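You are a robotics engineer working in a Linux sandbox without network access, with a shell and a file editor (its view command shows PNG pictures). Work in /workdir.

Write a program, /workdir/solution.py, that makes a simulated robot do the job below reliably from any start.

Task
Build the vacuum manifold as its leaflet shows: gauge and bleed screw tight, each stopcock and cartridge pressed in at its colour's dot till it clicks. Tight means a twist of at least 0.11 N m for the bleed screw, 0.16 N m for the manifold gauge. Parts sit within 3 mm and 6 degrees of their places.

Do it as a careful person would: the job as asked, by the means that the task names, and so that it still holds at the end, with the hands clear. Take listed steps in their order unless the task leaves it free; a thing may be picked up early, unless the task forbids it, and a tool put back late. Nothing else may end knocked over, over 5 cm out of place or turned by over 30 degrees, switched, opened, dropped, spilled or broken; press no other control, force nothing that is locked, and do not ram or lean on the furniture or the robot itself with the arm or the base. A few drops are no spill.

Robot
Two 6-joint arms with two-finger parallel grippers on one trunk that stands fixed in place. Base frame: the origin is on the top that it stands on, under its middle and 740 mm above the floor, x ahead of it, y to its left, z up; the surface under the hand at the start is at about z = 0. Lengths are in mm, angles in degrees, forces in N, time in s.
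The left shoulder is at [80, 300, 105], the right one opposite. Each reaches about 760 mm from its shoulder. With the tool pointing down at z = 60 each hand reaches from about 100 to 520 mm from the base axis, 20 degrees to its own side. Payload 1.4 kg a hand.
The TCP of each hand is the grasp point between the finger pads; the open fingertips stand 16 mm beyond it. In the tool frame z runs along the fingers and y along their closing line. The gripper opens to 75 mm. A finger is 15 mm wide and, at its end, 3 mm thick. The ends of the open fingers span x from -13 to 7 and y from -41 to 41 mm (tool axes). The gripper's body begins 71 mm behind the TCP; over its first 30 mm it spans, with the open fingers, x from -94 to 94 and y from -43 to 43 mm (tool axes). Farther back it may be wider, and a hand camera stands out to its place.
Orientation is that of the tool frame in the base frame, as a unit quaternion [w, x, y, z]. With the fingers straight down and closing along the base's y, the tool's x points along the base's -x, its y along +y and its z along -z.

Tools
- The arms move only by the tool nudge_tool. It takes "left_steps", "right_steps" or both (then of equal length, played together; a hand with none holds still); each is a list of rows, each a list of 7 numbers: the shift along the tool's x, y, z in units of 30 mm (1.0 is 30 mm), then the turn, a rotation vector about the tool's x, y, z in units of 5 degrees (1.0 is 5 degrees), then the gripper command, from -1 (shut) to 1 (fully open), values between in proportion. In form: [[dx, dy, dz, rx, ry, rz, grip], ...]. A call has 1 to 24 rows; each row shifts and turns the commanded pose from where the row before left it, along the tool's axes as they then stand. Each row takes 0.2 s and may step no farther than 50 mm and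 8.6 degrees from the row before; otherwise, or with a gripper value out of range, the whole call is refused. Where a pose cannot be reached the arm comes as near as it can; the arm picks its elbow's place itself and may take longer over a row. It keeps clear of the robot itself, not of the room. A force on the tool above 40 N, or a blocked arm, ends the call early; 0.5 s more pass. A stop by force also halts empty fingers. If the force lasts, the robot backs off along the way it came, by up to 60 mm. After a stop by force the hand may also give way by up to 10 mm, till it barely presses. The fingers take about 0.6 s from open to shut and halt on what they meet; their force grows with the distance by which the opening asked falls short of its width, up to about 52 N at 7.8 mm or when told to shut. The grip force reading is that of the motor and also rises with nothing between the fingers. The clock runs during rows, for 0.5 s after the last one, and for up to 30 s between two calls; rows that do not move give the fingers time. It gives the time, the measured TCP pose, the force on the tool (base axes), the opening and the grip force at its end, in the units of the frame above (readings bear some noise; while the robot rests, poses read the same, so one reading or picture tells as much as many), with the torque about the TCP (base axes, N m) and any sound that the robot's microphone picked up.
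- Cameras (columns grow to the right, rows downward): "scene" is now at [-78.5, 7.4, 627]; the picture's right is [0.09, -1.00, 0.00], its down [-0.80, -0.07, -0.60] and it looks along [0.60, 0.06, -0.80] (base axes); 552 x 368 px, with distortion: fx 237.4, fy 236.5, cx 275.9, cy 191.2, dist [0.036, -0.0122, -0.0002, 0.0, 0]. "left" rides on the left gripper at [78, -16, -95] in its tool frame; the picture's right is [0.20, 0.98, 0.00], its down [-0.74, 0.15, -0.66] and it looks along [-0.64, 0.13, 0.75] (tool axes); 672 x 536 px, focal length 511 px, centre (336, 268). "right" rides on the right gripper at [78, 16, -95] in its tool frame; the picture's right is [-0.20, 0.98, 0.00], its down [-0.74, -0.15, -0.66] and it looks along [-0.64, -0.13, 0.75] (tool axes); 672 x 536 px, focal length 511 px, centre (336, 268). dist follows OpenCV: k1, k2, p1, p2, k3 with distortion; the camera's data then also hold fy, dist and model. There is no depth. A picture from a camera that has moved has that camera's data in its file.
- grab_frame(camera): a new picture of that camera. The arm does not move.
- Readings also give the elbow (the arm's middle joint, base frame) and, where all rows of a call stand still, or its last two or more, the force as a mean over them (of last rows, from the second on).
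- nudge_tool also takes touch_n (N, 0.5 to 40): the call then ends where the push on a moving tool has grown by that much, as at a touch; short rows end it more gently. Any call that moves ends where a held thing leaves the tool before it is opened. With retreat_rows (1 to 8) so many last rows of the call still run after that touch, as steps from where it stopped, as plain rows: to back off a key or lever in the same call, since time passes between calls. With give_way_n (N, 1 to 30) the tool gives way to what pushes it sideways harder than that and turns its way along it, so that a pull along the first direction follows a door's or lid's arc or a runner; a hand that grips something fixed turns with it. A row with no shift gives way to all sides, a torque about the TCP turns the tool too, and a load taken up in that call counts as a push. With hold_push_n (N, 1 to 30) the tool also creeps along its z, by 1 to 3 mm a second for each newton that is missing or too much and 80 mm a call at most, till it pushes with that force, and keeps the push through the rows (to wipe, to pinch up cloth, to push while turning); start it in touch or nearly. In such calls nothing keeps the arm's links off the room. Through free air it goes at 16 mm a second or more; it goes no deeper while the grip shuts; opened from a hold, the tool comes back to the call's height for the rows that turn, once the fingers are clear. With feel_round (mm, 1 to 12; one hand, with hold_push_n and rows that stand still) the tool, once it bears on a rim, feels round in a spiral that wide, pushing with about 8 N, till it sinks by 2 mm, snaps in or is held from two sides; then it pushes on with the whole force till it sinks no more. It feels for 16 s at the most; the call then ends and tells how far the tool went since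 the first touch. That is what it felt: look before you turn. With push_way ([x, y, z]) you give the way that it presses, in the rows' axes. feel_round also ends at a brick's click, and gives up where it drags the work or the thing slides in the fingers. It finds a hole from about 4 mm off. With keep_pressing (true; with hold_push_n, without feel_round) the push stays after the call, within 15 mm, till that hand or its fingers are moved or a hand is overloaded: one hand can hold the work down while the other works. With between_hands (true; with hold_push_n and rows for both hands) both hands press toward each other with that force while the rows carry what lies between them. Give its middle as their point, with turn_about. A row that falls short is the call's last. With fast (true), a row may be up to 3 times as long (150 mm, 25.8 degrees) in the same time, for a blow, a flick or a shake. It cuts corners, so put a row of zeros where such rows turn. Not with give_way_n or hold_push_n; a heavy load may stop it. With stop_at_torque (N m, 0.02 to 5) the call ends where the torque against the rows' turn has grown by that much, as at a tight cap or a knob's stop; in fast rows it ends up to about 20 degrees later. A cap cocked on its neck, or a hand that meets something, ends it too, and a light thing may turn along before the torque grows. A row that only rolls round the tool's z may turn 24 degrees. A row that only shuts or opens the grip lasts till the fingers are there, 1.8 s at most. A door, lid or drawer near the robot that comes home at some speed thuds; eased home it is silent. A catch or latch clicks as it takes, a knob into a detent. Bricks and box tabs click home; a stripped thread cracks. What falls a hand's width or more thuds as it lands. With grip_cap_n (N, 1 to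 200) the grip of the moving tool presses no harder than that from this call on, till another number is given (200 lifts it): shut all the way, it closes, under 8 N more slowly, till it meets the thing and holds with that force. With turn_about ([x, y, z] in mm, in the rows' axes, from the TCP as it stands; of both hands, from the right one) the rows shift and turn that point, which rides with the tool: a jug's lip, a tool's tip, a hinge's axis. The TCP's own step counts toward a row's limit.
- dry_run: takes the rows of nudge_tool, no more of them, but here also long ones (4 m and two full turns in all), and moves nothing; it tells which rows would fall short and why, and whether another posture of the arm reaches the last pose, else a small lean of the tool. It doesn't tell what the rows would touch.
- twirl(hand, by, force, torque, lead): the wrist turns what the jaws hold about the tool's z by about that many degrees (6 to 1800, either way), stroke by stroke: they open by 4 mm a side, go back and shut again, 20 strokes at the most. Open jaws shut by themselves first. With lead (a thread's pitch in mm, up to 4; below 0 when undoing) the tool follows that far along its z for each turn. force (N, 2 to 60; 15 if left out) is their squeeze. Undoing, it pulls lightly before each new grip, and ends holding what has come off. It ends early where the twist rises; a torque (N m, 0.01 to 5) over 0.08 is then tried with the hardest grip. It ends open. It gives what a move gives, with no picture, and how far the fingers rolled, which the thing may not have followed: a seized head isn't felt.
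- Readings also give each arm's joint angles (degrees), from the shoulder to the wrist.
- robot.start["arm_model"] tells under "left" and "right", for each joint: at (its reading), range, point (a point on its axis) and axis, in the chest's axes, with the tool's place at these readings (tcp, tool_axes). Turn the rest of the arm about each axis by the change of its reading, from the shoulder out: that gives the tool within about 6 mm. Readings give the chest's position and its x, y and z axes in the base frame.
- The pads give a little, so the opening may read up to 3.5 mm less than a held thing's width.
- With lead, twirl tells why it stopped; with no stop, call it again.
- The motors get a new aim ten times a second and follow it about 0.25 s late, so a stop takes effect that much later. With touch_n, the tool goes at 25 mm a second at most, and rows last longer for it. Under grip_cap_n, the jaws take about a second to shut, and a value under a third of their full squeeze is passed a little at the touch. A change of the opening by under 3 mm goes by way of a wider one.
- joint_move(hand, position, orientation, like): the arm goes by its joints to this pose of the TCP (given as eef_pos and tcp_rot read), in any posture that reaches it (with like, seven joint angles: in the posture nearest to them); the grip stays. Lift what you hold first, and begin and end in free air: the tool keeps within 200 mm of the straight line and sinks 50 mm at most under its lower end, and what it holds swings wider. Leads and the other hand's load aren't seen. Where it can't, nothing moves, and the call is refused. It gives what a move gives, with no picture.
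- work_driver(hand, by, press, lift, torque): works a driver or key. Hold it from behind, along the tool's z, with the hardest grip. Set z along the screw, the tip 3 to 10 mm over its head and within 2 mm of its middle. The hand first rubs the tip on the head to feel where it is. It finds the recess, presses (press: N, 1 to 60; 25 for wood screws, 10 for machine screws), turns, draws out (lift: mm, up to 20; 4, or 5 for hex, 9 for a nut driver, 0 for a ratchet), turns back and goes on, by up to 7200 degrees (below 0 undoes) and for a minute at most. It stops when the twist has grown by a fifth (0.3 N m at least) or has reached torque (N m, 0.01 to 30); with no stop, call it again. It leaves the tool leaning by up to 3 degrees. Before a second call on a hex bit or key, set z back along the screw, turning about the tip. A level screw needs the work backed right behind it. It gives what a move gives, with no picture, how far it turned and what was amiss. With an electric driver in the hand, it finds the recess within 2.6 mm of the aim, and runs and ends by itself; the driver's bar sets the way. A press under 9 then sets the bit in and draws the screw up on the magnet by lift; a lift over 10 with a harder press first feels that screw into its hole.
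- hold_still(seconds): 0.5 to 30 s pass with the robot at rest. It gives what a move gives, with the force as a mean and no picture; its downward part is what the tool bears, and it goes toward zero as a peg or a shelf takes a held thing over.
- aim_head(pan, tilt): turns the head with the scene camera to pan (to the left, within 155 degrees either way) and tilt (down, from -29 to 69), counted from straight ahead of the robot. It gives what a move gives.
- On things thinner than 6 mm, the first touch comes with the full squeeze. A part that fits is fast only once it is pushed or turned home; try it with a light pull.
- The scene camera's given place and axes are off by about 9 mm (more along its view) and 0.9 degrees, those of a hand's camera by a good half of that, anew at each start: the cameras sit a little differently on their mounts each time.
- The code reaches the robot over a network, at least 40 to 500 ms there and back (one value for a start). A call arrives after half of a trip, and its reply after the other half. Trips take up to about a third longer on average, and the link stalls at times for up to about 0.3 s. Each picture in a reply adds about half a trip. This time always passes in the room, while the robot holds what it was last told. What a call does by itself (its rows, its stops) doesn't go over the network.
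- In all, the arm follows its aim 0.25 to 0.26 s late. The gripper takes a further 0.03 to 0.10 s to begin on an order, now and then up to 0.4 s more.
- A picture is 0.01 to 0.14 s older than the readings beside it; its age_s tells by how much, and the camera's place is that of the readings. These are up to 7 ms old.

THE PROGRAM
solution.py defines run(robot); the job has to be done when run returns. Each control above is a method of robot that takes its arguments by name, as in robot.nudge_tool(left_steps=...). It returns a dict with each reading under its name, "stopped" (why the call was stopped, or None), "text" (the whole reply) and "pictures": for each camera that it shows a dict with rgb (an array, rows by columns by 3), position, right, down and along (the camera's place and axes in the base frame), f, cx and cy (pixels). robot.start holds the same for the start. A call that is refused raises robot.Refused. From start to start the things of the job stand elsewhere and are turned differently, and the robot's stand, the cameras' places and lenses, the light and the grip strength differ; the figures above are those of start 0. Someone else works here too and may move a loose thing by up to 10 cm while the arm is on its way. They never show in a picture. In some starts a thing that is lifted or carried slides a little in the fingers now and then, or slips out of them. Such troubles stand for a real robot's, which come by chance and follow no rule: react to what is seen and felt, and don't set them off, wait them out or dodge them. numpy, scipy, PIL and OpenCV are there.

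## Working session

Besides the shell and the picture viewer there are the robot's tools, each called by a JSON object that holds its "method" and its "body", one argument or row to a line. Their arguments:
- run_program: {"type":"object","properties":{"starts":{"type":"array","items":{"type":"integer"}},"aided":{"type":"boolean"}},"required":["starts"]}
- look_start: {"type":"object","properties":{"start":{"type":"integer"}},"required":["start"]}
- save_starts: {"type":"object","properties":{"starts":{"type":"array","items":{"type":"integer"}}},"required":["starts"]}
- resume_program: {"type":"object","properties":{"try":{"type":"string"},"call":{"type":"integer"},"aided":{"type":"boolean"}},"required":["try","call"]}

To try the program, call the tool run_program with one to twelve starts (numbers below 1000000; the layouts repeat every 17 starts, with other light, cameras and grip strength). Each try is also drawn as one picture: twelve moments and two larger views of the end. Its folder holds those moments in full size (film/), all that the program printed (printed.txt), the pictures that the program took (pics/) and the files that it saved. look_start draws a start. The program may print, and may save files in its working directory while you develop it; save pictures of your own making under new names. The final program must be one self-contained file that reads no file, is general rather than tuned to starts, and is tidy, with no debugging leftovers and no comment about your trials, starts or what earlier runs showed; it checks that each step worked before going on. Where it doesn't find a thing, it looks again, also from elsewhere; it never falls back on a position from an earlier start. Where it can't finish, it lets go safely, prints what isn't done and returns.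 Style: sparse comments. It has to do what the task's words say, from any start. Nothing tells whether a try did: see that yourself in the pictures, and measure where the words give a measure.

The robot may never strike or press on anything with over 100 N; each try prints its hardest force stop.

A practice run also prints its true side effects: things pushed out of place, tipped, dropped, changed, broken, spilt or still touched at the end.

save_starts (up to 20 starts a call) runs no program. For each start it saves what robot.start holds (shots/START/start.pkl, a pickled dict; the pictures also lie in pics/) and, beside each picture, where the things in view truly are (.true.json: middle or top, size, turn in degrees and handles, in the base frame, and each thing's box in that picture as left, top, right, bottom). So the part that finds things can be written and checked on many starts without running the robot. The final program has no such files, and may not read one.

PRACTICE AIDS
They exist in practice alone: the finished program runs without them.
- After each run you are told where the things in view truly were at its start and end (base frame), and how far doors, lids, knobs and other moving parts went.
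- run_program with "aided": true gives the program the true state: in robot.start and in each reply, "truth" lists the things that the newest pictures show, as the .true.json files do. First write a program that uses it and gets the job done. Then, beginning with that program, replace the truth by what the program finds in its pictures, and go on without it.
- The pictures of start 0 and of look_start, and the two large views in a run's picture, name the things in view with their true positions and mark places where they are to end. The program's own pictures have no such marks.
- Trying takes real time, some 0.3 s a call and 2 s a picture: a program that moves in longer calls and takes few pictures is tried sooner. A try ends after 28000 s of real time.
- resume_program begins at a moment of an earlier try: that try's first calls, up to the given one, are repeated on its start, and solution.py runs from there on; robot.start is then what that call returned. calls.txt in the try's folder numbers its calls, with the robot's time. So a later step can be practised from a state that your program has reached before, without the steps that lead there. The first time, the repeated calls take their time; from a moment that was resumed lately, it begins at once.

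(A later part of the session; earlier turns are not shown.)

```bash
cd /workdir; wc -c src/*.py; sed -n 1,380p src/j_job.py
```

```text
  2530 src/a_geo.py
  3174 src/b_arm.py
  7997 src/c_shapes.py
  6132 src/d_parts.py
 16008 src/e_vision.py
  8848 src/f_world.py
 16182 src/g_hand.py
  5963 src/h_find.py
 38418 src/j_job.py
105252 total


# ---------------------------------------------------------------- the job

Hold = namedtuple('Hold', 'width height spare squeeze weight lift round pitches')
HOLDS = {'insert': Hold(32, 17.5, 18, 8, .5, 25, False, (0, 8, 16)),
         'vial': Hold(16.7, 41, 14, 4.5, 0, 28, True, (0, 8, 16, 24)),
         'chamber': Hold(58, 65, 17, 58, 3, 18, False, (20, 25, 30, 35, 40)),
         'lid': Hold(58, 18, 17, 58, 2.5, 25, False, (0, 8, 16, 24, 32)),
         'screw': Hold(22, 21.5, 16, 22, 0, 22, True, (0, 10, 20, 30, 36)),
         'gauge': Hold(42, 33, 16, 42, .5, 22, True, (0, 10, 20, 30, 36)),
         'stopcock': Hold(13, 39, 14, 13, 0, 32, True, (0, 10, 20, 28, 35, 42)),
         'cartridge': Hold(15.2, 50, 16, 15.2, 0, 34, True, (10, 20, 28, 35, 42))}
# Length and width of the long parts where they fit, and whether they go into (1) or over (-1) their seats.
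FITS = {'insert': (136, 32, 1), 'chamber': (242, 50, -1), 'lid': (241, 49, 1)}
# The way of their leading corner (x, y, z from the rim's corner) and how much they pitch and roll meanwhile.
HOOK = ((-3, -3, 4, 1, 1), (-3, -3, -4, 1, 1), (3.5, -3, -4.5, 1, 1), (2.5, -3, -4, 0, 1), (0, 3.5, -4.5, 0, 1),
        (0, 3, -5.5, 0, 0), (0, 0, -7, 0, 0))
STEEP = [(side * pitch, sink) for pitch in range(0, 170, 7) for side in (1, -1) for sink in (0, 3, 6)]
STROKE = 78
PARKS = ((310, 295, 215, 24), (400, 320, 250, 45), (290, 330, 330, 55))
MAJOR = ('insert', 'base', 'lid', 'right tray', 'left tray', 'chamber')

# A part goes depth mm into its parent; a threaded one then ends at the height tight.
Step = namedtuple('Step', 'part parent seat depth snaps tight', defaults=(False, None))
LEAFLET = [Step('insert', 'base', flat(POCKET, 0, 11), 7),
           *(Step(f'vial {i + 1}', 'insert', flat(-x, 0, 0), 18) for i, x in enumerate(WELLS)),
           Step('chamber', 'base', flat(0, 0, 11), 7),
           Step('lid', 'chamber', flat(0, 0, 67), 7),
           Step('screw', 'lid', flat(SCREW_PORT, 0, 13.3), 3.7, tight=7.5),
           Step('gauge', 'lid', flat(GAUGE_PORT, 0, 12.3), 4.7, tight=8),
           *(Step(f'{colour} stopcock', 'lid', flat(x, 0, -4), 21, True) for colour, x in PORTS.items()),
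           *(Step(f'{colour} cartridge', f'{colour} stopcock', flat(0, 0, 38.2), 8.4, True) for colour in PORTS)]


def sort_of(body):
    return body.kind.split()[-1]


def any_turn(body):
    return HOLDS[sort_of(body)].round and sort_of(body) != 'stopcock'


def ends_of(body):
    """The points of a part that have to meet their places."""
    return np.zeros((1, 3)) if HOLDS[sort_of(body)].round else np.outer([1, -1], X) * body.shape.skin[:, 0].max()


def grasps(sort, pitch, sink):
    """Poses of the tool in the frame of the part, each with what speaks against it.

    Steep grasps, for a part that has fallen over, have a sink: how far the pads stay short of its axis.
    """
    hold = HOLDS[sort]
    if sink is not None:
        height = 46.5 if sort == 'stopcock' else hold.height - (abs(pitch) > 125) * {'screw': 11, 'gauge': 6}.get(sort, 0)
        ways = [(heading, height, sink * np.sign(pitch), 2 * sink + 8 * (pitch < 0)) for heading in range(0, 360, 15)]
    elif sort == 'stopcock':
        ways = [(side + off, hold.height + 1.3 * abs(off) ** .5 * (abs(off) > 8), 0, 5 * (abs(off) > 8) + abs(off) / 5)
                for side in (90, 270) for off in (0, 8, -8, 20, -20, 35, -35, 50, -50)]
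    elif hold.round:
        ways = [(heading, hold.height, 0, 0) for heading in range(0, 360, 15)]
    else:
        ways = [(heading, hold.height, along, along / 4) for heading in (0, 180) for along in (0, 25, 45)]
    for heading, height, short, cost in ways:
        R = hand_axes(heading, pitch)
        yield Pose(rot(Z * heading) @ [-short, 0, height] - R @ PAD, R), cost + abs(pitch) / 3


def backed(tool, distance):
    """The tool raised within the plane of its pads."""
    return tool.moved(unit(Z - tool.R[:, 1] * tool.R[2, 1]) * distance)


class Job:
    def __init__(self, robot):
        self.robot, self.world = robot, World()
        self.left, self.right = (Arm(robot, self.world, side) for side in ('left', 'right'))
        self.head = Head(robot, self.world)
        self.table = Body(self.world, 'table')
        self.named, self.homes = {}, {}

    def other(self, arm):
        return self.right if arm is self.left else self.left

    def nearest(self, point):
        return sorted(self.world.arms, key=lambda arm: -arm.sign * point[1])

    # ------------------------------------------------------------ looking

    def stock(self, kind):
        body = self.named[kind] = self.world.add(kind, None, flat(0, 0, 0, -90), np.zeros(6))
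        for i, (part, at) in enumerate(STOCK.get(kind, ())):
            play = .6 if part == 'vial' else .3
            thing = self.world.add(part, body, Pose(at), [play, play, .1, .5, .5, 2 if 'stopcock' in part else .01])
            thing.name = f'vial {i + 1}' if part == 'vial' else part
            self.named[thing.name] = thing
        return body

    def survey(self):
        """Finds the large things with the scene camera, then learns the errors of both arms on them."""
        pic = self.head.picture()
        for kind in MAJOR:
            body = self.stock(kind)
            y = {'left tray': 230, 'right tray': -230}.get(kind, 0)
            for i, pan in enumerate((0, 12, -12, None)):
                if self.world.seek(pic, body, (335, y), (245, 210), body.shape.need - .04 * i):
                    break
                if pan is None:
                    raise Trouble(f'the {kind} is nowhere to be seen')
                self.robot.aim_head(pan=pan + y / 12, tilt=48)
                pic = self.head.picture()
        self.world.put_wall(wall_in(pic) + 15)
        for arm in self.world.arms:
            self.world.see(arm.picture(), [arm])
        for arm in (self.right, self.left):
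            tray = arm.side + ' tray'
            for kind, turn in ((tray, 0), ('lid', 20), ('base', -25), ('insert', 30), (tray, -50)):
                self.look(arm, self.named[kind], turn * arm.sign)
            self.park(arm)
        pic.pose = pic.camera.pose
        self.world.put_wall(wall_in(pic) + 3)
        # The clear chamber shows poorly from afar.
        chamber = self.named['chamber']
        if not any(self.look(arm, chamber, 25 * -arm.sign) for arm in self.nearest(chamber.pose.p)):
            chamber.lose()

    def missing(self, pic, shown):
        """The things on the table that are not in their places, though this share of them is in view."""
        for body in self.world.things:
            if body.parent is None and body.kind in MAJOR:
                fit = self.world.fit(pic.thin_lines() if body.kind == 'chamber' else pic, body.family())
                whole = Edges(pic, [(b.shape, b.pose) for b in body.family()], []).n
                if fit.edges.n > shown * whole and fit.share < body.shape.need:
                    yield body, fit.share

    def check_table(self, suspicious=False):
        """Finds again whatever has been moved on the table; true if something was."""
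        if not suspicious and not any(self.missing(self.head.picture(), .7)):
            return False
        for arm in self.world.arms:
            self.park(arm)
        pic, moved = self.head.picture(), False
        for body, share in list(self.missing(pic, .3)):
            was = body.pose
            if self.world.seek(pic, body, was.p, (130, 130), max(share + .15, body.shape.need)):
                print(f'the {body.name} has been moved by {norm(body.pose.p - was.p):.0f} mm')
                moved = True
        return moved

    def glance(self, arm, *focus):
        """Takes a picture and corrects all that it shows; gives the things that were seen."""
        arm.latest = pic = arm.picture()
        world, groups, seen = self.world, [], []
        for body in world.things:
            covered = body.kind == 'insert' and self.named['chamber'].parent is self.named['base']
            if body.kind in MAJOR and not isinstance(body.parent, Arm) and not covered:
                group = [body]
                for member in group:
                    group += [b for b in world.things if b.parent is member and b.kind not in MAJOR and b not in focus]
                count = Edges(pic, [(b.shape, b.pose) for b in group], world.scene(group)).n
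                if count > (12 if body in focus else 50):
                    groups.append((count, group))
        groups = [group for _, group in sorted(groups, key=lambda g: -g[0])]
        groups += [[body] for body in focus if all(body is not group[0] for group in groups)]
        for slides in ((0,), (3, 10)):
            for group in groups:
                roots = {body.root for body in focus} - {body.root for body in seen}
                if (slides == (0,) or group[0].root in roots) and world.see(pic, group, slides):
                    seen.append(group[0])
        return seen

    def hidden(self, arm, part):
        """Whether other things hide a stray part from the hand's camera."""
        shown, whole = (Edges(arm.latest, [(part.shape, part.pose)], others).n for others in (self.world.scene([part]), []))
        return part.parent is None and shown < .45 * whole

    @staticmethod
    def viewpoint(arm, point, turn, pitch, distance):
        """The tool's pose for a view of the point just past the fingertips; turn counts from the arm's plane."""
        R = hand_axes(arm.bearing(point) + turn, pitch)
        return Pose(point - R @ (arm.camera.local.p + unit([-.5, .1 * arm.sign, .86]) * distance), R)

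    def view(self, arm, point, tools, without=()):
        """Goes to the first of the poses that has room and a free view of the point; false if none has."""
        eyes = np.array([tool @ arm.camera.local.p for tool in tools])
        for tool in itertools.compress(tools, self.world.in_sight(point, eyes, [arm, *without])):
            q = arm.solve(tool)
            if q is not None and arm.gaps([q])[0] > 33:
                with contextlib.suppress(Blocked):
                    arm.travel(q, 30)
                    return True
        return False

    def look(self, arm, body, turn=0.):
        """Looks at a thing from nearby; true if it was seen."""
        point = body.pose @ (Z * body.shape.skin[:, 2].max())
        tools = [self.viewpoint(arm, point, turn + swing, pitch, distance) for pitch, distance, swing
                 in itertools.product((5, 15, 25, -8, 38), (215, 240, 265), (0, -25, 25))]
        self.park(self.other(arm))
        return self.view(arm, point, tools, body.family()) and body in self.glance(arm, body)

    def watch(self, arm, part):
        """Brings the free hand to where it sees the other hand's part from another side."""
        point = min(part.pose @ (ends_of(part) * .6 + Z * 10), key=lambda end: norm(end - arm.pose.p))
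        sight = unit(point - self.other(arm).camera.pose.p)
        tools = {}
        for turn, pitch, distance in itertools.product((0, -20, 20, -40, 40), (0, 15, 30, 45, 60), (230, 280, 330, 390)):
            tool = self.viewpoint(arm, point, turn, pitch, distance)
            tools[tool] = distance / 3 + abs(turn) / 2 + 60 * abs(unit(point - tool @ arm.camera.local.p) @ sight)
        return self.view(arm, point, sorted(tools, key=tools.get), [part])

    def park(self, arm, *work):
        """Takes the hand aside, clear of the other one at the poses of its work."""
        other = self.other(arm)
        places = [arm.reach(Pose([x, y * arm.sign, z], hand_axes(0, pitch)), None) for x, y, z, pitch in PARKS]
        path = np.array([other.q] + [q for q in map(other.solve, work) if q is not None])
        q = max(places, key=lambda q: min(other.arm_gaps(path, q).min(), 30))
        if np.abs(q - arm.q).max() > 5:
            arm.travel(q)

    # ------------------------------------------------------------ taking and placing

    def stance(self, arm, part, tool, lift, slack=5, steep=False):
        """What speaks against working with the tool at this pose and above it."""
        hold = HOLDS[sort_of(part)]
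        skin = gripper_shape(arm.side, round(min(hold.width + hold.spare, OPEN))).skin
        if tool.R[2, 2] > -.1 or abs(tool.R[2, 1]) > .55 or (tool @ skin)[:, 2].min() < 0:
            return np.inf
        tips = self.world.clearance(tool @ skin[skin[:, 2] > 0], [*self.world.arms, part]).min() if steep else 9
        margin = .4 * slack if steep else 1.7
        q = arm.solve(tool, margin=margin) if tips > 0 else None
        high = None if q is None else arm.solve(backed(tool, lift), q, margin)
        if high is None:
            return np.inf
        tight = 2.5 * max(0, slack - min(arm.slack(q), arm.slack(high))) + 6 * max(0, 2.5 - tips)
        own = arm.own_gaps([q, high], skin).min()
        skin = np.vstack([backed(tool, h) @ skin[skin[:, 2] < (20 if h else 0)] for h in (0, 12, 30)])
        gap = min(own / 2, self.world.clearance(skin, [*self.world.arms, part]).min())
        return (np.inf if gap < 1 else 60 / min(gap, 14)) + tight + abs(q[5]) / 20 + abs(q[4] - 90) / 10

    def plan(self, part, seats, depth, attempt, fallen=False):
        """The arm and its grasp for which the part and the first seat that will do are within reach and clear."""
        sort, best = sort_of(part), (np.inf,)
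        hold, steep = HOLDS[sort], fallen and sort not in FITS
        styles = STEEP if steep else [(pitch, None) for pitch in (range(-14, 64, 7) if fallen else hold.pitches)]
        free = steep or any_turn(part)

        @lru_cache(None)
        def choices(arm, pitch, sink):
            tools, costs = zip(*grasps(sort, pitch, sink))
            costs = costs + self.world.rng.uniform(0, 6 * min(attempt, 3), len(costs))
            if steep:
                eyes = np.array([backed(part.pose @ tool, 18) @ arm.camera.local.p for tool in tools])
                costs += 25 * ~self.world.in_sight(part.pose @ (Z * hold.height), eyes, [*self.world.arms, part])
            return tools, costs + [self.stance(arm, part, part.pose @ tool, hold.lift + 12, 5, steep) for tool in tools]
        for seat in seats:
            for arm, (pitch, sink) in itertools.product(self.nearest(part.pose.p), styles):
                across = 30 * (part.pose.p[1] * arm.sign < -120)
                if across + abs(pitch) / 3 + 8 > best[0]:
                    continue
                tools, picks = choices(arm, pitch, sink)
                puts = np.array([self.stance(arm, part, seat @ tool, depth + 21, 9, steep)
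                                 if across + (picks.min() if free else cost) < best[0] else np.inf
                                 for tool, cost in zip(tools, picks)])
                i, j = (picks.argmin(), puts.argmin()) if free else ((picks + puts).argmin(),) * 2
                if across + picks[i] + puts[j] < best[0]:
                    best = across + picks[i] + puts[j], arm, tools[i], steep
            if best[1:]:
                note('plan', best[1].side, 'cost %.0f' % best[0], best[2].p, best[2].R[:, 2], steep)
                return best[1:]

    def pick(self, part, arm, grasp, steep):
        hold, height = HOLDS[sort_of(part)], (grasp @ PAD)[2]
        self.park(self.other(arm), part.pose @ grasp, backed(part.pose @ grasp, hold.lift + 10))
        arm.opening = min(hold.width + hold.spare, OPEN)
        arm.travel(backed(part.pose @ grasp, hold.lift + 10))
        if part not in self.glance(arm, part) and not self.hidden(arm, part):
            if self.check_table(True):
                raise Trouble(f'the way to the {part.name} has changed')
            if not self.look(arm, part):
                part.lose()
                raise Trouble(f'the {part.name} is not where it was')
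            arm.travel(backed(part.pose @ grasp, hold.lift + 10))
        arm.line(backed(part.pose @ grasp, 18))
        if not {part, part.parent} & {*self.glance(arm, part)} and not self.hidden(arm, part):
            raise Trouble(f'the {part.name} cannot be made out')
        arm.settle(backed(part.pose @ grasp, 18), 3, 1)
        arm.line(part.pose @ grasp, 6)
        arm.settle(part.pose @ grasp, 1.3)
        note('before grip', (arm.pose.inv() @ part.pose).inv().minus(grasp))
        arm.grip(hold.width - hold.squeeze)
        if not max(arm.opening + 1, hold.width - 4) < arm.width < hold.width + 5:
            arm.grip(hold.width + hold.spare)
            part.lose()
            raise Trouble(f'the fingers missed the {part.name}')
        self.homes[part] = part.pose
        part.pass_to(arm)
        part.loosen(np.multiply([.4, 1.5, .3, 2, 1, .01 if hold.round else 2], 1 + 2 * steep), height)
        part.pinch(height, hold.round)
        part.spin(15 * (steep and sort_of(part) == 'stopcock'))
        arm.held, arm.weight, arm.steep = part, hold.weight, steep
        arm.line(backed(arm.pose, hold.lift), 8)
        self.check_hold(arm)
        if steep:
            arm.rise(50)
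        note('in hand', part.local.inv().minus(grasp), arm.width)

    def fetch(self, part, seat, depth, attempt):
        """Takes a part so that it can go into its seat; one that lies badly is first laid down another way."""
        plan = part.pose.tilt < 8 and self.plan(part, [seat], depth, attempt) or self.plan(part, [seat], depth, attempt, True)
        if plan:
            return self.pick(part, *plan)
        plan = self.plan(part, self.bare_places(part), 9, attempt, True)
        if not plan:
            raise Trouble(f'no grasp for the {part.name}')
        self.pick(part, *plan)
        self.put_down(plan[0])
        raise Trouble(f'the {part.name} had to be laid down another way')

    def bare_places(self, part):
        """Poses for a part on the bare table: lying with its top away from an arm, or else as it is."""
        tilts = (55, 90, 104) if part.kind in ('screw', 'gauge') else () if part.kind in FITS else (90,)
        spots = np.array(list(itertools.product(range(150, 481, 30), range(-330, 331, 30), [0])))
        for tilt, arm in itertools.product((*tilts, None), self.nearest(part.pose.p)):
            attitude = rot(Y * tilt) if tilt else rot(-Z * arm.bearing(part.pose.p)) @ part.pose.R
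            away = np.linalg.norm(spots - arm.chain.points[0] * [1, 1, 0], axis=1)
            poses = (flat(*spot[:2], -(part.shape.skin @ attitude[2]).min(), arm.bearing(spot)) @ Pose(R=attitude)
                     for spot in spots[np.argsort(np.abs(away - 270))])
            yield from itertools.islice((pose for pose in poses if self.world.clearance(
                (pose @ part.shape.skin) * [1, 1, 0] + Z * 36, [*self.world.arms, part]).min() > 35), 0, 9, 4)

    def put_down(self, arm):
        part = arm.held
        place = next(filter(None, (self.facing(arm, self.table, at, 9) for at in self.bare_places(part))), None)
        if not place:
            raise Trouble(f'no place for the {part.name}')
        self.park(self.other(arm), self.above(arm, self.table, place, 0))
        arm.travel(self.above(arm, self.table, place, 30))
        self.glance(arm)
        arm.line(self.above(arm, self.table, place, 1), 5)
        self.release(arm, self.table, place)
        part.lose()

    def check_hold(self, arm, *focus):
        """Measures the held part anew, as it may have slid between the pads; gives the things seen."""
        arm.held.slide(.25)
        arm.held.spin(5 * (sort_of(arm.held) == 'stopcock'))
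        seen = self.glance(arm, arm.held, *focus)
        if arm.held not in seen:
            raise Trouble(f'the {arm.held.name} cannot be made out in the hand')
        return seen

    def facing(self, arm, parent, seat, depth):
        """The seat, turned to suit the arm where the held part's turn is free; None if it is out of reach."""
        turns = range(0, 360, 5) if arm.steep else range(0, 360, 10) if any_turn(arm.held) else [0]
        costs = {turned: self.stance(arm, arm.held, self.above(arm, parent, turned, 0), depth + 21, 5 + 2 * arm.steep, arm.steep)
                 for turned in (seat @ flat(0, 0, 0, turn) for turn in turns)}
        return min(costs, key=costs.get) if min(costs.values()) < np.inf else None

    def carry(self, arm, parent, seat, depth, second_look):
        """Brings the held part over its seat; gives the other arm too if its camera looks on."""
        part, other = arm.held, self.other(arm)
        self.park(other, *(self.above(arm, parent, seat, height) for height in (0, depth + 20)))
        arm.travel(self.above(arm, parent, seat, depth + 20))
        seen = self.check_hold(arm, parent)
        watched = second_look and self.watch(other, part)
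        if watched:
            seen += self.glance(other, part, parent)
        if not any(body.root is parent.root for body in seen):
            raise Trouble(f'the {parent.name} is not where it was')
        return [other] if watched else []

    @staticmethod
    def above(arm, parent, seat, height):
        """The tool's pose with the held part this far above its seat."""
        return raised(parent.pose @ seat, height) @ arm.held.local.inv()

    @staticmethod
    def height(part, parent, seat):
```

```bash
cd /workdir; sed -n 380,724p src/j_job.py
```

```text
    def height(part, parent, seat):
        return ((parent.pose.inv() @ part.pose) @ ends_of(part))[:, 2].max() - seat.p[2]

    def push(self, arm, parent, seat, force):
        goal = self.above(arm, parent, seat, max(self.height(arm.held, parent, seat) - .5, 0))
        arm.press(goal, [-Z * force * share for share in (.4, .7, .9, 1, 1)], arm.held.pose.p)
        self.tell('pressed %g' % force, arm, parent, seat)

    def tell(self, what, arm, parent, seat):
        note(what, (parent.pose.inv() @ arm.held.pose).minus(seat), arm.reply[arm.side + '_ft_force'], arm.clicked)

    def hook_in(self, arm, parent, seat, depth, helpers, attempt):
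        """Sets a long part in by one corner, draws it against an end and a side of its seat, and levels it."""
        part, ways = arm.held, []
        length, width, inward = FITS[part.kind]
        for signs in itertools.product((1, -1), (1, -1), (0,)):
            corner, locals_ = np.multiply(signs, [length, width, 0]) / 2, []
            for x, y, z, pitch, roll in HOOK:
                R = rot([-100 * roll / corner[1], 100 * pitch / corner[0], 0])
                locals_.append(Pose(corner - R @ corner + np.multiply(signs, [x, y, 0]) * inward + Z * (depth + z), R))
            if all(arm.solve(self.above(arm, parent, seat @ local, 0), arm.q) is not None for local in locals_):
                ways.append(locals_)
        if not ways:
            raise Trouble(f'no room to set the {part.name} in')
        first, *rest = ways[attempt % len(ways)]
        arm.line(self.above(arm, parent, seat @ first, 0), 6)
        self.inspect(arm, parent, helpers)
        arm.settle(self.above(arm, parent, seat @ first, 0), 1.8, 2)
        self.tell('hover', arm, parent, seat @ first)
        arm.trace([self.above(arm, parent, seat @ local, 0) for local in rest], 2.5)

    def peg_in(self, arm, parent, seat, depth, helpers, attempt):
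        """Lowers a round part into its hole. It rocks upright on the way, as joints in motion follow best."""
        part, angle = arm.held, 2.4 * attempt
        target = flat(*np.array([np.cos(angle), np.sin(angle)]) * .75 * np.sqrt(max(attempt - 1, 0))) @ seat
        axis = parent.pose.R.T @ unit((part.pose.p - arm.chain.points[0]) * [1, 1, 0])

        def over(height):
            return self.above(arm, parent, target.moved(np.r_[0, 0, 0, axis * .2 * height]), depth + height)
        for run_up in range(4):
            arm.line(over(12), 6)
            arm.line(over(3), 2.5)
            if run_up == 0:
                self.inspect(arm, parent, helpers)
            self.tell('hover', arm, parent, target)
            *off, height = (parent.pose.inv() @ part.pose).p - target.p - Z * depth
            if norm(off) < .7 + .15 * run_up or height < -1.2:
                break
        arm.line(over(min(height, -4)), 1.5)

    def inspect(self, arm, parent, helpers):
        self.check_hold(arm, parent)
        for helper in helpers:
            self.glance(helper, arm.held, parent)

    def enter(self, arm, parent, seat, step, helpers, attempt):
        """One try at getting the held part home in its seat; true if it went."""
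        part, arm.clicked = arm.held, False
        (self.hook_in if part.kind in FITS else self.peg_in)(arm, parent, seat, step.depth, helpers, attempt)
        self.tell('down', arm, parent, seat)
        inside = step.depth - min(2.4, .5 * step.depth)
        if self.height(part, parent, seat) > inside:
            self.push(arm, parent, seat, 3.5)
            if step.tight:  # a thread that has caught must not be lifted again: it would take the lid along
                self.inspect(arm, parent, helpers)
        for force in (13, 19, 26) if step.snaps else (4, 8):
            height = self.height(part, parent, seat)
            if height > (step.depth - .7 if step.snaps and force < 20 else inside):
                break
            if 3 < height < inside and not arm.clicked:
                arm.line(self.above(arm, parent, seat, 0), 4)
            if not arm.clicked:
                self.push(arm, parent, seat, force)
            if arm.clicked if step.snaps else self.height(part, parent, seat) < max(2.2, .3 * step.depth):
                return True
        if not arm.clicked:
            arm.line(self.above(arm, parent, seat, step.depth + 12), 4)
        return arm.clicked

    def release(self, arm, parent, seat):
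        part = arm.held
        hold = HOLDS[sort_of(part)]
        arm.command([(arm.aim + arm.q) / 2, arm.q])
        arm.held, arm.weight, arm.way = None, 0., np.zeros(6)
        arm.grip(hold.width + hold.spare)
        part.put(parent, seat, [.45, .45, .4, .4, .4, 5 if sort_of(part) == 'stopcock' else .3])
        arm.rise(30)

    def sits(self, arm, part, seat):
        seen = part in self.glance(arm, part)
        if not seen:
            part.loosen([1, 1, 3, 2, 2, 1])
            seen = self.look(arm, part) or self.look(arm, part, 40 * arm.sign)
        note('left at', part.local.minus(seat), seen)
        return seen and self.height(part, part.parent, seat) < 2.6

    def install(self, step, attempt):
        part, parent = self.named[step.part], self.named[step.parent]
        if part.parent in self.world.arms:
            part.slide(1.5)
        else:
            self.fetch(part, parent.pose @ step.seat, step.depth, attempt)
        arm = part.parent
        # Stood loosely in its port, a stopcock that had fallen over can be taken anew with its handle the right way.
        loosely = arm.steep and sort_of(part) == 'stopcock'
        if loosely:
            step = step._replace(seat=raised(step.seat, 13), depth=8, snaps=False)
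        seat = self.facing(arm, parent, step.seat, step.depth)
        if not seat and arm.steep:
            self.put_down(arm)
            raise Trouble(f'the {part.name} has to be taken another way')
        seat = seat or step.seat
        helpers = self.carry(arm, parent, seat, step.depth, attempt > 0 or part.kind in MAJOR)
        if not any(self.enter(arm, parent, seat, step, helpers, i) for i in range(7)):
            raise Trouble(f'the {part.name} does not go in')
        self.release(arm, parent, seat)
        if loosely or not self.sits(arm, part, seat) and not arm.clicked:
            part.lose()
            raise Trouble(f'the {part.name} does not sit in its place yet')

    # ------------------------------------------------------------ turning

    def wrench(self, arm, step, pitch, roll):
        """The tool round the knob, leaning by pitch and turned clockwise by roll from the arm's plane."""
        part = self.named[step.part]
        middle = part.parent.pose @ [*part.local.p[:2], step.tight + HOLDS[step.part].height + .5]
        R = hand_axes(arm.bearing(middle) - roll, pitch)
        return Pose(middle - R @ PAD, R)

    def tighten(self, step):
        part, hold = self.named[step.part], HOLDS[step.part]
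        costs = {(arm, pitch): pitch / 3 + norm(part.pose.p - arm.chain.points[0]) / 20
                 + max(self.stance(arm, part, self.wrench(arm, step, pitch, roll), 3) for roll in (-STROKE, -40, 0, 40, STROKE))
                 for arm in self.world.arms for pitch in (0, 8, 16, 24, 32)}
        arm, pitch = min(costs, key=costs.get)
        if costs[arm, pitch] == np.inf:
            raise Trouble(f'no way to turn the {part.name}')

        def sweep(start, end, pace=7.4, **options):
            rolls = np.linspace(start, end, int(abs(end - start) / pace) + 2)[1:]
            return arm.follow(arm.angles([self.wrench(arm, step, pitch, roll) for roll in rolls]), **options)

        def take(opening):
            arm.grip(opening)
            if arm.width < hold.width - 3.5:
                raise Trouble(f'the fingers missed the {part.name}')

        def let_go():
            arm.opening = hold.width + 14
            arm.command([arm.q] * 3)
            return wrap(arm.bearing(part.pose.p) - arm.pose.yaw + 180)

        def holds():
            """Whether the knob bears a hard twist without giving way."""
            for _ in range(45):
                yielded, borne = arm.twist(-Z * .58), arm.reply[arm.side + '_wrist_torque'][2]
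                note('hold', yielded, arm.reply[arm.side + '_wrist_torque'])
                if yielded < .45 and borne > .32:
                    return True
                if yielded > 2 and borne < .12 or arm.slack(arm.q) < 1:
                    break
            return False

        hover = raised(self.wrench(arm, step, pitch + 12, 0), 32)
        self.park(self.other(arm), hover)
        arm.opening = hold.width + 16
        arm.travel(hover)
        if part not in self.glance(arm, part):
            raise Trouble(f'the {part.name} is not where it was')
        arm.line(self.wrench(arm, step, pitch, 0), 6)
        self.glance(arm, part)
        note('wrench', arm.side, pitch, costs[arm, pitch])
        seat = Pose([*step.seat.p[:2], step.tight])
        part.put(part.parent, Pose([*part.local.p[:2], step.tight]), [.4, .4, 2, .3, .3, .01])
        roll, tight = 0, False
        for _ in range(24):
            sweep(roll, -STROKE)
            take(hold.width - 4)
            free = sweep(-STROKE, STROKE, stop_at_torque=.12)
            note('stroke', arm.width, arm.reply[arm.side + '_ft_force'], arm.reply[arm.side + '_wrist_torque'], arm.pose.minus(self.wrench(arm, step, pitch, STROKE)))
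            if not free:
                sweep(let_go(), -45)
                take(0)
                free = sweep(-45, -3, 2, stop_at_torque=.25)
                note('twist', free, arm.q[5], arm.aim[5], arm.reply[arm.side + '_wrist_torque'])
                tight = holds()
            roll = let_go()
            if tight:
                break
        arm.line(hover)
        if not (tight and self.sits(arm, part, seat)):
            raise Trouble(f'the {part.name} is not tight')

    # ------------------------------------------------------------ finding a part again

    def peek(self, point, way, distance, before=None):
        """A picture of the point from as near a direction as an arm gets, and apart from a picture before; or None."""
        views = []
        for i, arm in enumerate(self.nearest(point)):
            for turn, pitch, more in itertools.product(range(-100, 101, 20), (-20, -8, 5, 15, 25, 38), (0, 40)):
                tool = self.viewpoint(arm, point, turn, pitch, distance + more)
                sight = unit(tool @ arm.camera.local.p - point)
                alike = 10 * max(sight @ unit(before.pose.p - point) - .88, 0) if before else 0
                views.append((sight @ unit(way) - alike - .15 * i - more / 1000, arm, tool))
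        for _, arm, tool in sorted(views, key=lambda view: -view[0]):
            if arm.solve(tool) is not None:
                with contextlib.suppress(Blocked):
                    self.park(self.other(arm), tool)
                    if self.view(arm, point, [tool]):
                        self.glance(arm)
                        arm.latest.pose, arm.latest.others = arm.camera.pose, self.world.scene()
                        return arm.latest

    @contextlib.contextmanager
    def sparing(self, shape, pose):
        """Keeps the arms off a thing that is not yet known."""
        self.world.room.append((shape, pose))
        try:
            yield
        finally:
            self.world.room.pop()

    def suspects(self, finder, near):
        """Lists of poses, each for one thing that looks like the part; the table is searched outward from near."""
        if finder.sort in FITS:
            pic = self.head.picture()
            pic.others = self.world.scene()
            yield finder.resting(pic, near)
        points = sorted(itertools.product((170, 330, 490), range(-360, 361, 180)), key=lambda xy: norm(xy - near.p[:2]))
        heights = relief(self.world.scene(self.world.arms))
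        for way, xy in itertools.product((Z, Z - X + Y, Z - X - Y), [near.p[:2], *points]):
            pic = self.peek(np.r_[xy, heights(np.array(xy)) + 8], way, 290)
            if pic and finder.sort in FITS:
                yield finder.resting(pic, Pose(np.r_[xy, 0], near.R))
            elif pic:
                found = [finder.tumbled(pic, spot) for spot in finder.strays(pic)]
                yield from sorted(filter(None, found), key=lambda fits: -fits[0][0])

    def examine(self, finder, fits, holes):
        """Looks at a suspect from two sides; gives its pose if it is the part."""
        guess = fits[0][1]
        point = guess @ finder.middle
        back = unit((self.nearest(point)[0].chain.points[0] - point) * [1, 1, 0])
        ways, distance = [Z + rot(Z * side) @ back for side in (50, -50)], 210
        if finder.sort in FITS:
            ways, distance = [rise * Z + guess.R[:, 1] * np.sign(guess.R[:, 1] @ back) for rise in (.9, 4)], 250
        with self.sparing(finder.shape, guess):
            pics = [self.peek(point, ways[0], distance)]
            pics.append(pics[0] and self.peek(point, ways[1], distance, pics[0]))
        if not all(pics):
            return None
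        poses = [pose for _, pose in fits[:6]] + [pose for pose in holes if norm(pose @ finder.middle - point) < 45]
        if finder.sort not in FITS:
            poses += [pose for _, pose in finder.tumbled(pics[0], point - Z * 10)[:5]] + [Pose(point - finder.middle - Z * 10)]
        share, pose = finder.ranked(pics, poses)[0]
        if finder.sort == 'stopcock':
            share, pose = finder.ranked(pics, [pose @ flat(0, 0, 0, spin) for spin in range(0, 360, 30)])[0]
        apart = self.world.clearance(pose @ (Z * HOLDS[finder.sort].height)[None], self.world.arms, False)[0] > 2
        note('examined', '%.2f %.2f' % (fits[0][0], share), pose @ finder.middle, pose.tilt, apart)
        return pose if share > finder.shape.need + .12 and (apart or finder.sort in FITS) else None

    def find(self, step):
        """Looks for a part that has got away; true if it was found."""
        part, seat = self.named[step.part], self.named[step.parent].pose @ step.seat
        finder, holes = Finder(self.world, part), [seat, raised(seat, .7 * step.depth), self.homes.get(part, part.pose)]
        for arm in self.world.arms:
            arm.grip(OPEN)
        poses = (self.examine(finder, fits, holes) for fits in self.suspects(finder, part.pose)
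                 if fits and fits[0][0] > part.shape.need)
        pose = next(filter(None, poses), None)
        if pose:
            part.put(None, self.mouth_up(finder, pose) if part.kind == 'vial' else pose, [1.2, 1.2, 1.2, 1.5, 1.5, 1.5])
            self.world.things.append(part)
        else:
            print(f'the {part.name} is nowhere to be seen')
        return bool(pose)

    def mouth_up(self, finder, pose):
        """The pose of a vial, turned end for end if its bottom was taken for its top."""
        ends = [pose, pose @ Pose(Z * 55, rot(X * 180))]
        middle = pose @ (Z * 27.5)
        ends.sort(key=lambda end: -end.R[:, 2] @ (2.5 * Z + unit(self.nearest(middle)[0].chain.points[0] - middle)))
        with self.sparing(finder.shape, pose):
            pic = self.peek(ends[0] @ (Z * 55), ends[0].R[:, 2] + .4 * Z, 200)
        if pic is None:
            raise Trouble('the mouth of the vial cannot be seen')
        return ends[not finder.is_mouth(pic, finder.fit([pic], ends[0])[1])]

    # ------------------------------------------------------------ the whole

    def recover(self):
        """Brings the hands into the open after something went wrong."""
        for arm in self.world.arms:
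            with contextlib.suppress(Trouble):
                if not arm.held and arm.width > arm.opening + 1:
                    arm.command([arm.q])
                    arm.grip(arm.width + 14)
                if arm.gaps([arm.q])[0] < 40:
                    arm.rise(35)
        for arm in self.world.arms * 2:
            if not arm.held:
                with contextlib.suppress(Trouble):
                    self.park(arm)

    def let_go(self):
        """Lays down whatever a hand still holds."""
        for arm in self.world.arms:
            if arm.held:
                self.put_down(arm)

    def do(self, step):
        placed = False
        for attempt in range(8):
            try:
                if attempt in (4, 6):
                    self.let_go()
                self.check_table()
                if not all(self.named[other.part] in self.world.things or self.find(other) for other in LEAFLET):
                    break
                if not placed:
                    self.install(step, attempt)
                    placed = True
                if step.tight:
                    self.tighten(step)
                return
            except (Trouble, self.robot.Refused) as trouble:
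                print(f'{trouble}; trying again')
                self.recover()
        raise Trouble(f'the {step.part} could not be fitted')


def run(robot):
    job, left = Job(robot), list(LEAFLET)
    try:
        job.survey()
        while left:
            job.do(left[0])
            del left[0]
    except (Trouble, robot.Refused) as trouble:
        print(f'{trouble}. Not done: ' + ', '.join(step.part for step in left))
        with contextlib.suppress(Trouble, robot.Refused):
            job.let_go()
    else:
        print('The manifold is built.')
    job.recover()
```

```bash
cd /workdir; cat src/f_world.py; cat src/h_find.py
```

```text
# ---------------------------------------------------------------- what is known of the room

class Trouble(Exception):
    pass


class Blocked(Trouble):
    pass


class Body:
    """A thing with an uncertain pose in the frame of its parent."""

    def __init__(self, world, kind, parent=None, local=None, spread=np.zeros(6)):
        self.world, self.kind, self.parent, self.local = world, kind, parent, local or Pose()
        self.name = kind
        world.join(self, np.diag(np.square(spread)))

    @property
    def shape(self):
        return SHAPES[self.kind]

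    @property
    def pose(self):
        return self.parent.pose @ self.local if self.parent else self.local

    def sensitivity(self):
        """How the pose in the room depends on the errors of all estimates."""
        if not self.parent:
            return np.eye(len(self.world.cov))[self.slot]
        R = self.parent.pose.R
        H = shift_twist(R @ self.local.p) @ self.parent.sensitivity()
        H[:, self.slot] = turn_twist(R)
        return H

    def correct(self, d):
        self.local = self.local.moved(d)

    def put(self, parent, local, spread):
        """Forgets the old pose; the spread is given in the parent's axes."""
        self.parent, self.local = parent, local
        cov = self.world.cov
        cov[self.slot] = cov[:, self.slot] = 0
        self.loosen(spread)

    def loosen(self, spread, height=0.):
        """Allows for a further motion about the point at this height on the thing's axis."""
        A = shift_twist(-height * self.local.R[:, 2])
        self.world.cov[self.slot, self.slot] += A @ np.diag(np.square(spread)) @ A.T

    def spin(self, angle):
        """Allows for a turn about the thing's own axis."""
        axis = np.r_[0, 0, 0, self.local.R[:, 2] * angle]
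        self.world.cov[self.slot, self.slot] += np.outer(axis, axis)

    def pass_to(self, parent):
        """Stays where it is, but goes with another parent from now on."""
        world, at = self.world, parent.pose if parent else Pose()
        F = np.eye(len(world.cov))
        F[self.slot] = turn_twist(at.R.T) @ world.relative(self, parent)
        world.cov = F @ world.cov @ F.T
        self.parent, self.local = parent, at.inv() @ self.pose

    def lose(self):
        """No longer counts on the thing's being where it was."""
        self.pass_to(None)
        self.world.things.remove(self)

    def pinch(self, height, round_):
        """Takes in that the thing lies square between the pads of its parent, held at this height."""
        axis, across = self.local.R[:, 2], self.local.R[:, 1]
        H, miss = np.zeros((6, 6)), np.zeros(6)
        H[0], miss[0] = shift_twist(height * axis)[1] / .2, -(self.local @ (Z * height))[1] / .2
        for row, v in enumerate([axis] if round_ else [axis, np.cross(across, axis)], 1):
            H[row, 3:], miss[row] = np.cross(v, Y) / .4, -v[1] / DEG / .4
        self.world.update(np.eye(len(self.world.cov))[self.slot], H.T @ H, H.T @ miss)

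    def slide(self, distance):
        """Allows for a slide between the pads or on the table."""
        if self.parent:
            self.loosen(distance * np.array([1, .2, 1, .25, 1, .25]), (self.local.inv() @ PAD)[2])
        else:
            self.loosen([distance, distance, 0, 0, 0, distance / 2])

    @property
    def root(self):
        """The thing that this one moves with: it stands on the table or is held."""
        return self.parent.root if isinstance(self.parent, Body) else self

    def family(self):
        return [self] + [b for child in self.world.things if child.parent is self for b in child.family()]


class World:
    """One Kalman filter over the things, the cameras and the errors of the arms."""

    def __init__(self):
        self.cov = np.zeros((0, 0))
        self.members, self.things, self.arms = [], [], []
        self.rng = np.random.default_rng(0)
        self.put_wall(-400)

    def put_wall(self, y):
        self.wall, self.room = y, [(shape, Pose()) for shape in room_shapes(y)]

    def join(self, member, cov):
        member.slot = slice(len(self.cov), len(self.cov) + len(cov))
        self.cov = block_diag(self.cov, cov) if len(self.cov) else cov
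        self.members.append(member)

    def add(self, kind, parent, local, spread):
        self.things.append(Body(self, kind, parent, local, spread))
        return self.things[-1]

    def relative(self, body, other):
        H = body.sensitivity()
        return H - shift_twist(body.pose.p - other.pose.p) @ other.sensitivity() if other else H

    def doubt(self, body, other):
        H = self.relative(body, other)
        return H @ self.cov @ H.T

    def update(self, H, info, pull):
        cross = self.cov @ H.T
        gain = cross @ np.linalg.inv(np.eye(6) + info @ H @ cross)
        self.cov = self.cov - gain @ info @ cross.T
        self.cov = (self.cov + self.cov.T) / 2
        change = gain @ pull
        for member in self.members:
            member.correct(change[member.slot])

    def scene(self, without=()):
        pairs = [(b.shape, b.pose) for b in self.things + self.arms if b not in without]
        return pairs + [pair for arm in self.arms if arm not in without for pair in arm.limbs()]

    def in_sight(self, point, eyes, without):
        """Which of the eyes have a free view of the point."""
        rays, free = unit(eyes - point), np.ones(len(eyes), bool)
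        for shape, pose in self.scene(without):
            for solid in shape.solids:
                if solid.colour is not None:
                    free &= solid.hit(pose.inv() @ point, rays @ pose.R) == np.inf
        return free

    def fit(self, pic, group):
        """Fits the things of the group, as one with the first, to the picture."""
        pic.pose = pic.camera.pose
        floor = np.array([.2, .2, .2, .045, .045, .045]) * pic.grain
        cov = self.doubt(group[0], pic.camera) + np.diag(floor ** 2)
        return best_fit(pic, [(b.shape, b.pose) for b in group], self.scene(group), cov, self.rng)

    def accept(self, pic, body, fit):
        floor = np.diag([.15, .15, .15, .05, .05, .05]) ** 2 * pic.grain ** 2
        soften = np.linalg.inv(np.eye(6) + fit.info @ floor)
        self.update(self.relative(body, pic.camera), soften @ fit.info, soften @ fit.pull)

    def see(self, pic, group, slides=(0,)):
        """Corrects the estimates if the picture shows the group where it is expected, or slid a little."""
        body, cov = group[0], self.cov.copy()
        for slide in slides:
            if slide:
                body.root.slide(slide)
                pic.camera.parent.loosen(slide)
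            fit = self.fit(pic, group)
            need = body.shape.need + (.004 * slide if slide else -.12 * (body.parent in self.arms))
            fit.good = fit.share > need and fit.count >= 14 + 2 * slide and fit.surprise < 32
            if fit.good:
                self.accept(pic, body, fit)
                return True
        self.cov = cov
        return False

    def seek(self, pic, body, middle, half, need):
        """Looks for a thing anywhere in a box on the table; true if it was found."""
        group = body.family()
        members, others = [(b.shape, body.pose.inv() @ b.pose) for b in group], self.scene(group)
        pic.pose = pic.camera.pose
        step, yaws = 9., body.pose.yaw + np.arange(-75, 76, 30)
        if body.kind == 'chamber':
            pic, step = pic.thin_lines(), 4.5
        places = hunt(pic, members, others, relief(self.scene(group + self.arms)), middle, half, yaws, step)
        fits = [best_fit(pic, [(shape, at @ pose) for shape, pose in members], others, root @ root.T, self.rng)
                for at in places[:8] for root in [turn_twist(at.R) * [14, 6, 4, .6, .6, 4]]]
        best = max(fits, key=lambda fit: fit.share * min(fit.count, 60), default=None)
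        if best is None or best.share < need or best.count < 40:
            return False
        body.put(None, best.origin, [60, 60, .05, .05, .05, 20])
        self.accept(pic, body, best)
        return True

    def clearance(self, pts, without=(), room=True):
        """Distance of each point from the nearest thing, as far as 50 mm."""
        gap = np.minimum(pts[:, 2], 50)
        low, high = pts.min(0) - 50, pts.max(0) + 50
        for shape, pose in [(b.shape, b.pose) for b in self.things + self.arms if b not in without] + room * self.room:
            skin = pose @ shape.skin
            if (skin.min(0) < high).all() and (skin.max(0) > low).all():
                near = np.flatnonzero(pts[:, 2] < skin[:, 2].max() + 50)
                for k in range(2):
                    near = near[(pts[near, k] > skin[:, k].min() - 50) & (pts[near, k] < skin[:, k].max() + 50)]
                gap[near] = np.minimum(gap[near], shape.gap(pose.inv() @ pts[near]))
        return gap


# ---------------------------------------------------------------- a part that has got away

class Finder:
    """Makes out a part, lying in any way, in pictures whose other things are known."""

    def __init__(self, world, part):
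        self.world, self.shape, self.sort = world, part.shape, sort_of(part)
        self.middle = Z * self.shape.skin[:, 2].max() * .62
        self.tones = TONES.get(self.sort) or [np.multiply(COLOURS.get(part.kind.split()[0], WHITE), .8)]

    def strays(self, pic):
        """What lies behind the patches of the part's colours that no known thing accounts for, largest first."""
        uv = np.stack(np.meshgrid(*(np.arange(2., n, 4) for n in pic.size)), -1)
        rays = pic.rays(uv.reshape(-1, 2))
        reach, due = render(pic.others, pic.pose.p, rays)
        due, seen = due.reshape(*uv.shape[:2], 3), lookup(pic.blurred(1.2), uv)
        seen = seen - np.median(seen[(due == TABLE).all(2)].mean(1) - contrast(shade(TABLE)).mean())

        def unlike(colour):
            d = seen - contrast(shade(colour))
            return np.linalg.norm(d - .4 * d.mean(2, keepdims=True), axis=2)
        known = np.min([np.where(cv2.dilate((due == c).all(2).astype(np.uint8), np.ones((5, 5))), unlike(c), 9)
                        for c in np.unique(due.reshape(-1, 3), axis=0)], axis=0)
        own = np.min([unlike(c) for c in self.tones], axis=0)
        x, y, z = (pic.pose.p + rays * reach[:, None]).T.reshape(3, *own.shape)
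        odd = (own < known - .08) & (own < .55) & (reach.reshape(own.shape) > 150) & (x < 620) & (y < self.world.wall + 845)
        _, labels = cv2.connectedComponents(cv2.morphologyEx(odd.astype(np.uint8), cv2.MORPH_OPEN, np.ones((2, 2))))
        sizes = np.bincount(labels.ravel(), (known - own).ravel() * (reach / 250) ** 2)[1:]
        for label in 1 + np.argsort(-sizes)[:min((sizes > 4).sum(), 5)]:
            ray = unit(rays[labels.ravel() == label].mean(0))
            yield pic.pose.p + ray * (np.median(z[labels == label]) - pic.pose.p[2]) / ray[2]

    def tumbled(self, pic, spot):
        """Fits of a small part that lies in front of the spot."""
        ray, poses = unit(spot - pic.pose.p), []
        for tilt in (0, 14, 28, 42, 54, 66, 78, 90, 104, 120, 140, 160, 180):
            count = max(1, round(26 * np.sin(tilt * DEG)))
            for i, spin in itertools.product(range(count), range(0, 360, 72 if self.sort == 'stopcock' else 360)):
                R = rot([0, 0, 360 * i / count]) @ rot([0, tilt, 0]) @ rot([0, 0, spin])
                poses.append(Pose(spot - ray * ((self.shape.skin - self.middle) @ R[2]).min() / ray[2] - R @ self.middle, R))
        steps = np.arange(-18, 19, 2.4)
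        return self.recognise(pic, poses, [[*pic.pose.R @ [u, v, 0], 0, 0, 0] for u in steps for v in steps])

    def resting(self, pic, near):
        """Fits of a long part that rests, on whatever is there, about below a pose."""
        heights = relief(self.world.scene(self.world.arms))
        foot, poses = outline(0, 0, *FITS[self.sort][:2], 0, 3)[0], []
        tilts = np.array([rot([roll, pitch, 0]) for roll in range(-24, 25, 4) for pitch in range(-24, 25)])
        for dx, dy, turn in itertools.product(range(-100, 101, 20), range(-100, 101, 20), range(-50, 51, 10)):
            at = flat(near.p[0] + dx, near.p[1] + dy, 0, near.yaw + turn)
            lifts = (heights(at @ foot) - tilts[:, 2] @ foot.T).max(1)
            poses.append(at @ Pose(Z * lifts.min(), tilts[lifts.argmin()]))
        steps = np.arange(-8, 9, 4)
        motions = [[dx, dy, 0, 0, 0, turn] for dx in steps for dy in steps for turn in (-4, -2, 0, 2, 4)]
        return self.recognise(pic.thin_lines() if self.sort == 'chamber' else pic, poses, motions)

    def spread(self, pic, pose):
        ray, A = unit(pose.p - pic.pose.p), shift_twist(-pose.R @ self.middle)
        turns = (6, 3, 3) if self.sort in FITS else (7, 7, 20 if self.sort == 'stopcock' else .1)
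        return A @ block_diag(9 * np.eye(3) + 120 * np.outer(ray, ray), pose.R @ np.diag(turns) ** 2 @ pose.R.T) @ A.T

    def recognise(self, pic, poses, motions):
        """The best of many poses, each tried with some small motions, as (share, pose) pairs."""
        found, motions = [], np.array(motions, float)
        for pose in poses:
            edges = Edges(pic, [(self.shape, pose)], [], 56)
            if edges.n >= 20:
                shifts = (pic.flow(edges.pts, pose.p) @ motions.T).transpose(0, 2, 1)
                scores = edges.score(pic, shifts, 4.5 if pic.grain == 1 else 1.5)
                found.append((scores.max(), pose.moved(motions[scores.argmax()])))
        found.sort(key=lambda pair: -pair[0])
        return self.ranked([pic], [pose for _, pose in found[:14]])

    def ranked(self, pics, poses):
        return sorted((self.fit(pics, pose) for pose in poses), key=lambda pair: pair[1].tilt / 5000 - pair[0])

    def fit(self, pics, pose):
        """Fits one pose to all the pictures; gives the share of the edges that they show, and the pose."""
        cov, shares = self.spread(pics[0], pose), []
        for pic in pics * min(len(pics), 2):
            fit = best_fit(pic, [(self.shape, pose)], pic.others, cov, self.world.rng)
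            if fit.count:
                pose, cov = fit.pose, np.linalg.inv(np.linalg.inv(cov) + fit.info) + np.diag([.4, .4, .4, .2, .2, .2]) ** 2
            shares.append(fit.share * min(fit.count / 36, 1))
        return np.mean(shares[-len(pics):]), pose

    def is_mouth(self, pic, pose):
        """Whether the top of a vial is its open end: the bottom is of one even shade."""
        disc = pose @ np.vstack([outline(0, 0, 2 * r, 2 * r, r, 1)[0] + Z * 55 for r in (2, 3.5, 5, 6)])
        low, high = np.percentile(lookup(pic.blurred(.6), pic.project(disc)[None])[0], (10, 90), axis=0)
        note('mouth', unit(pic.pose.p - pose @ (Z * 55)) @ pose.R[:, 2] * 100, '%.3f' % norm(high - low))
        return norm(high - low) > .17
```

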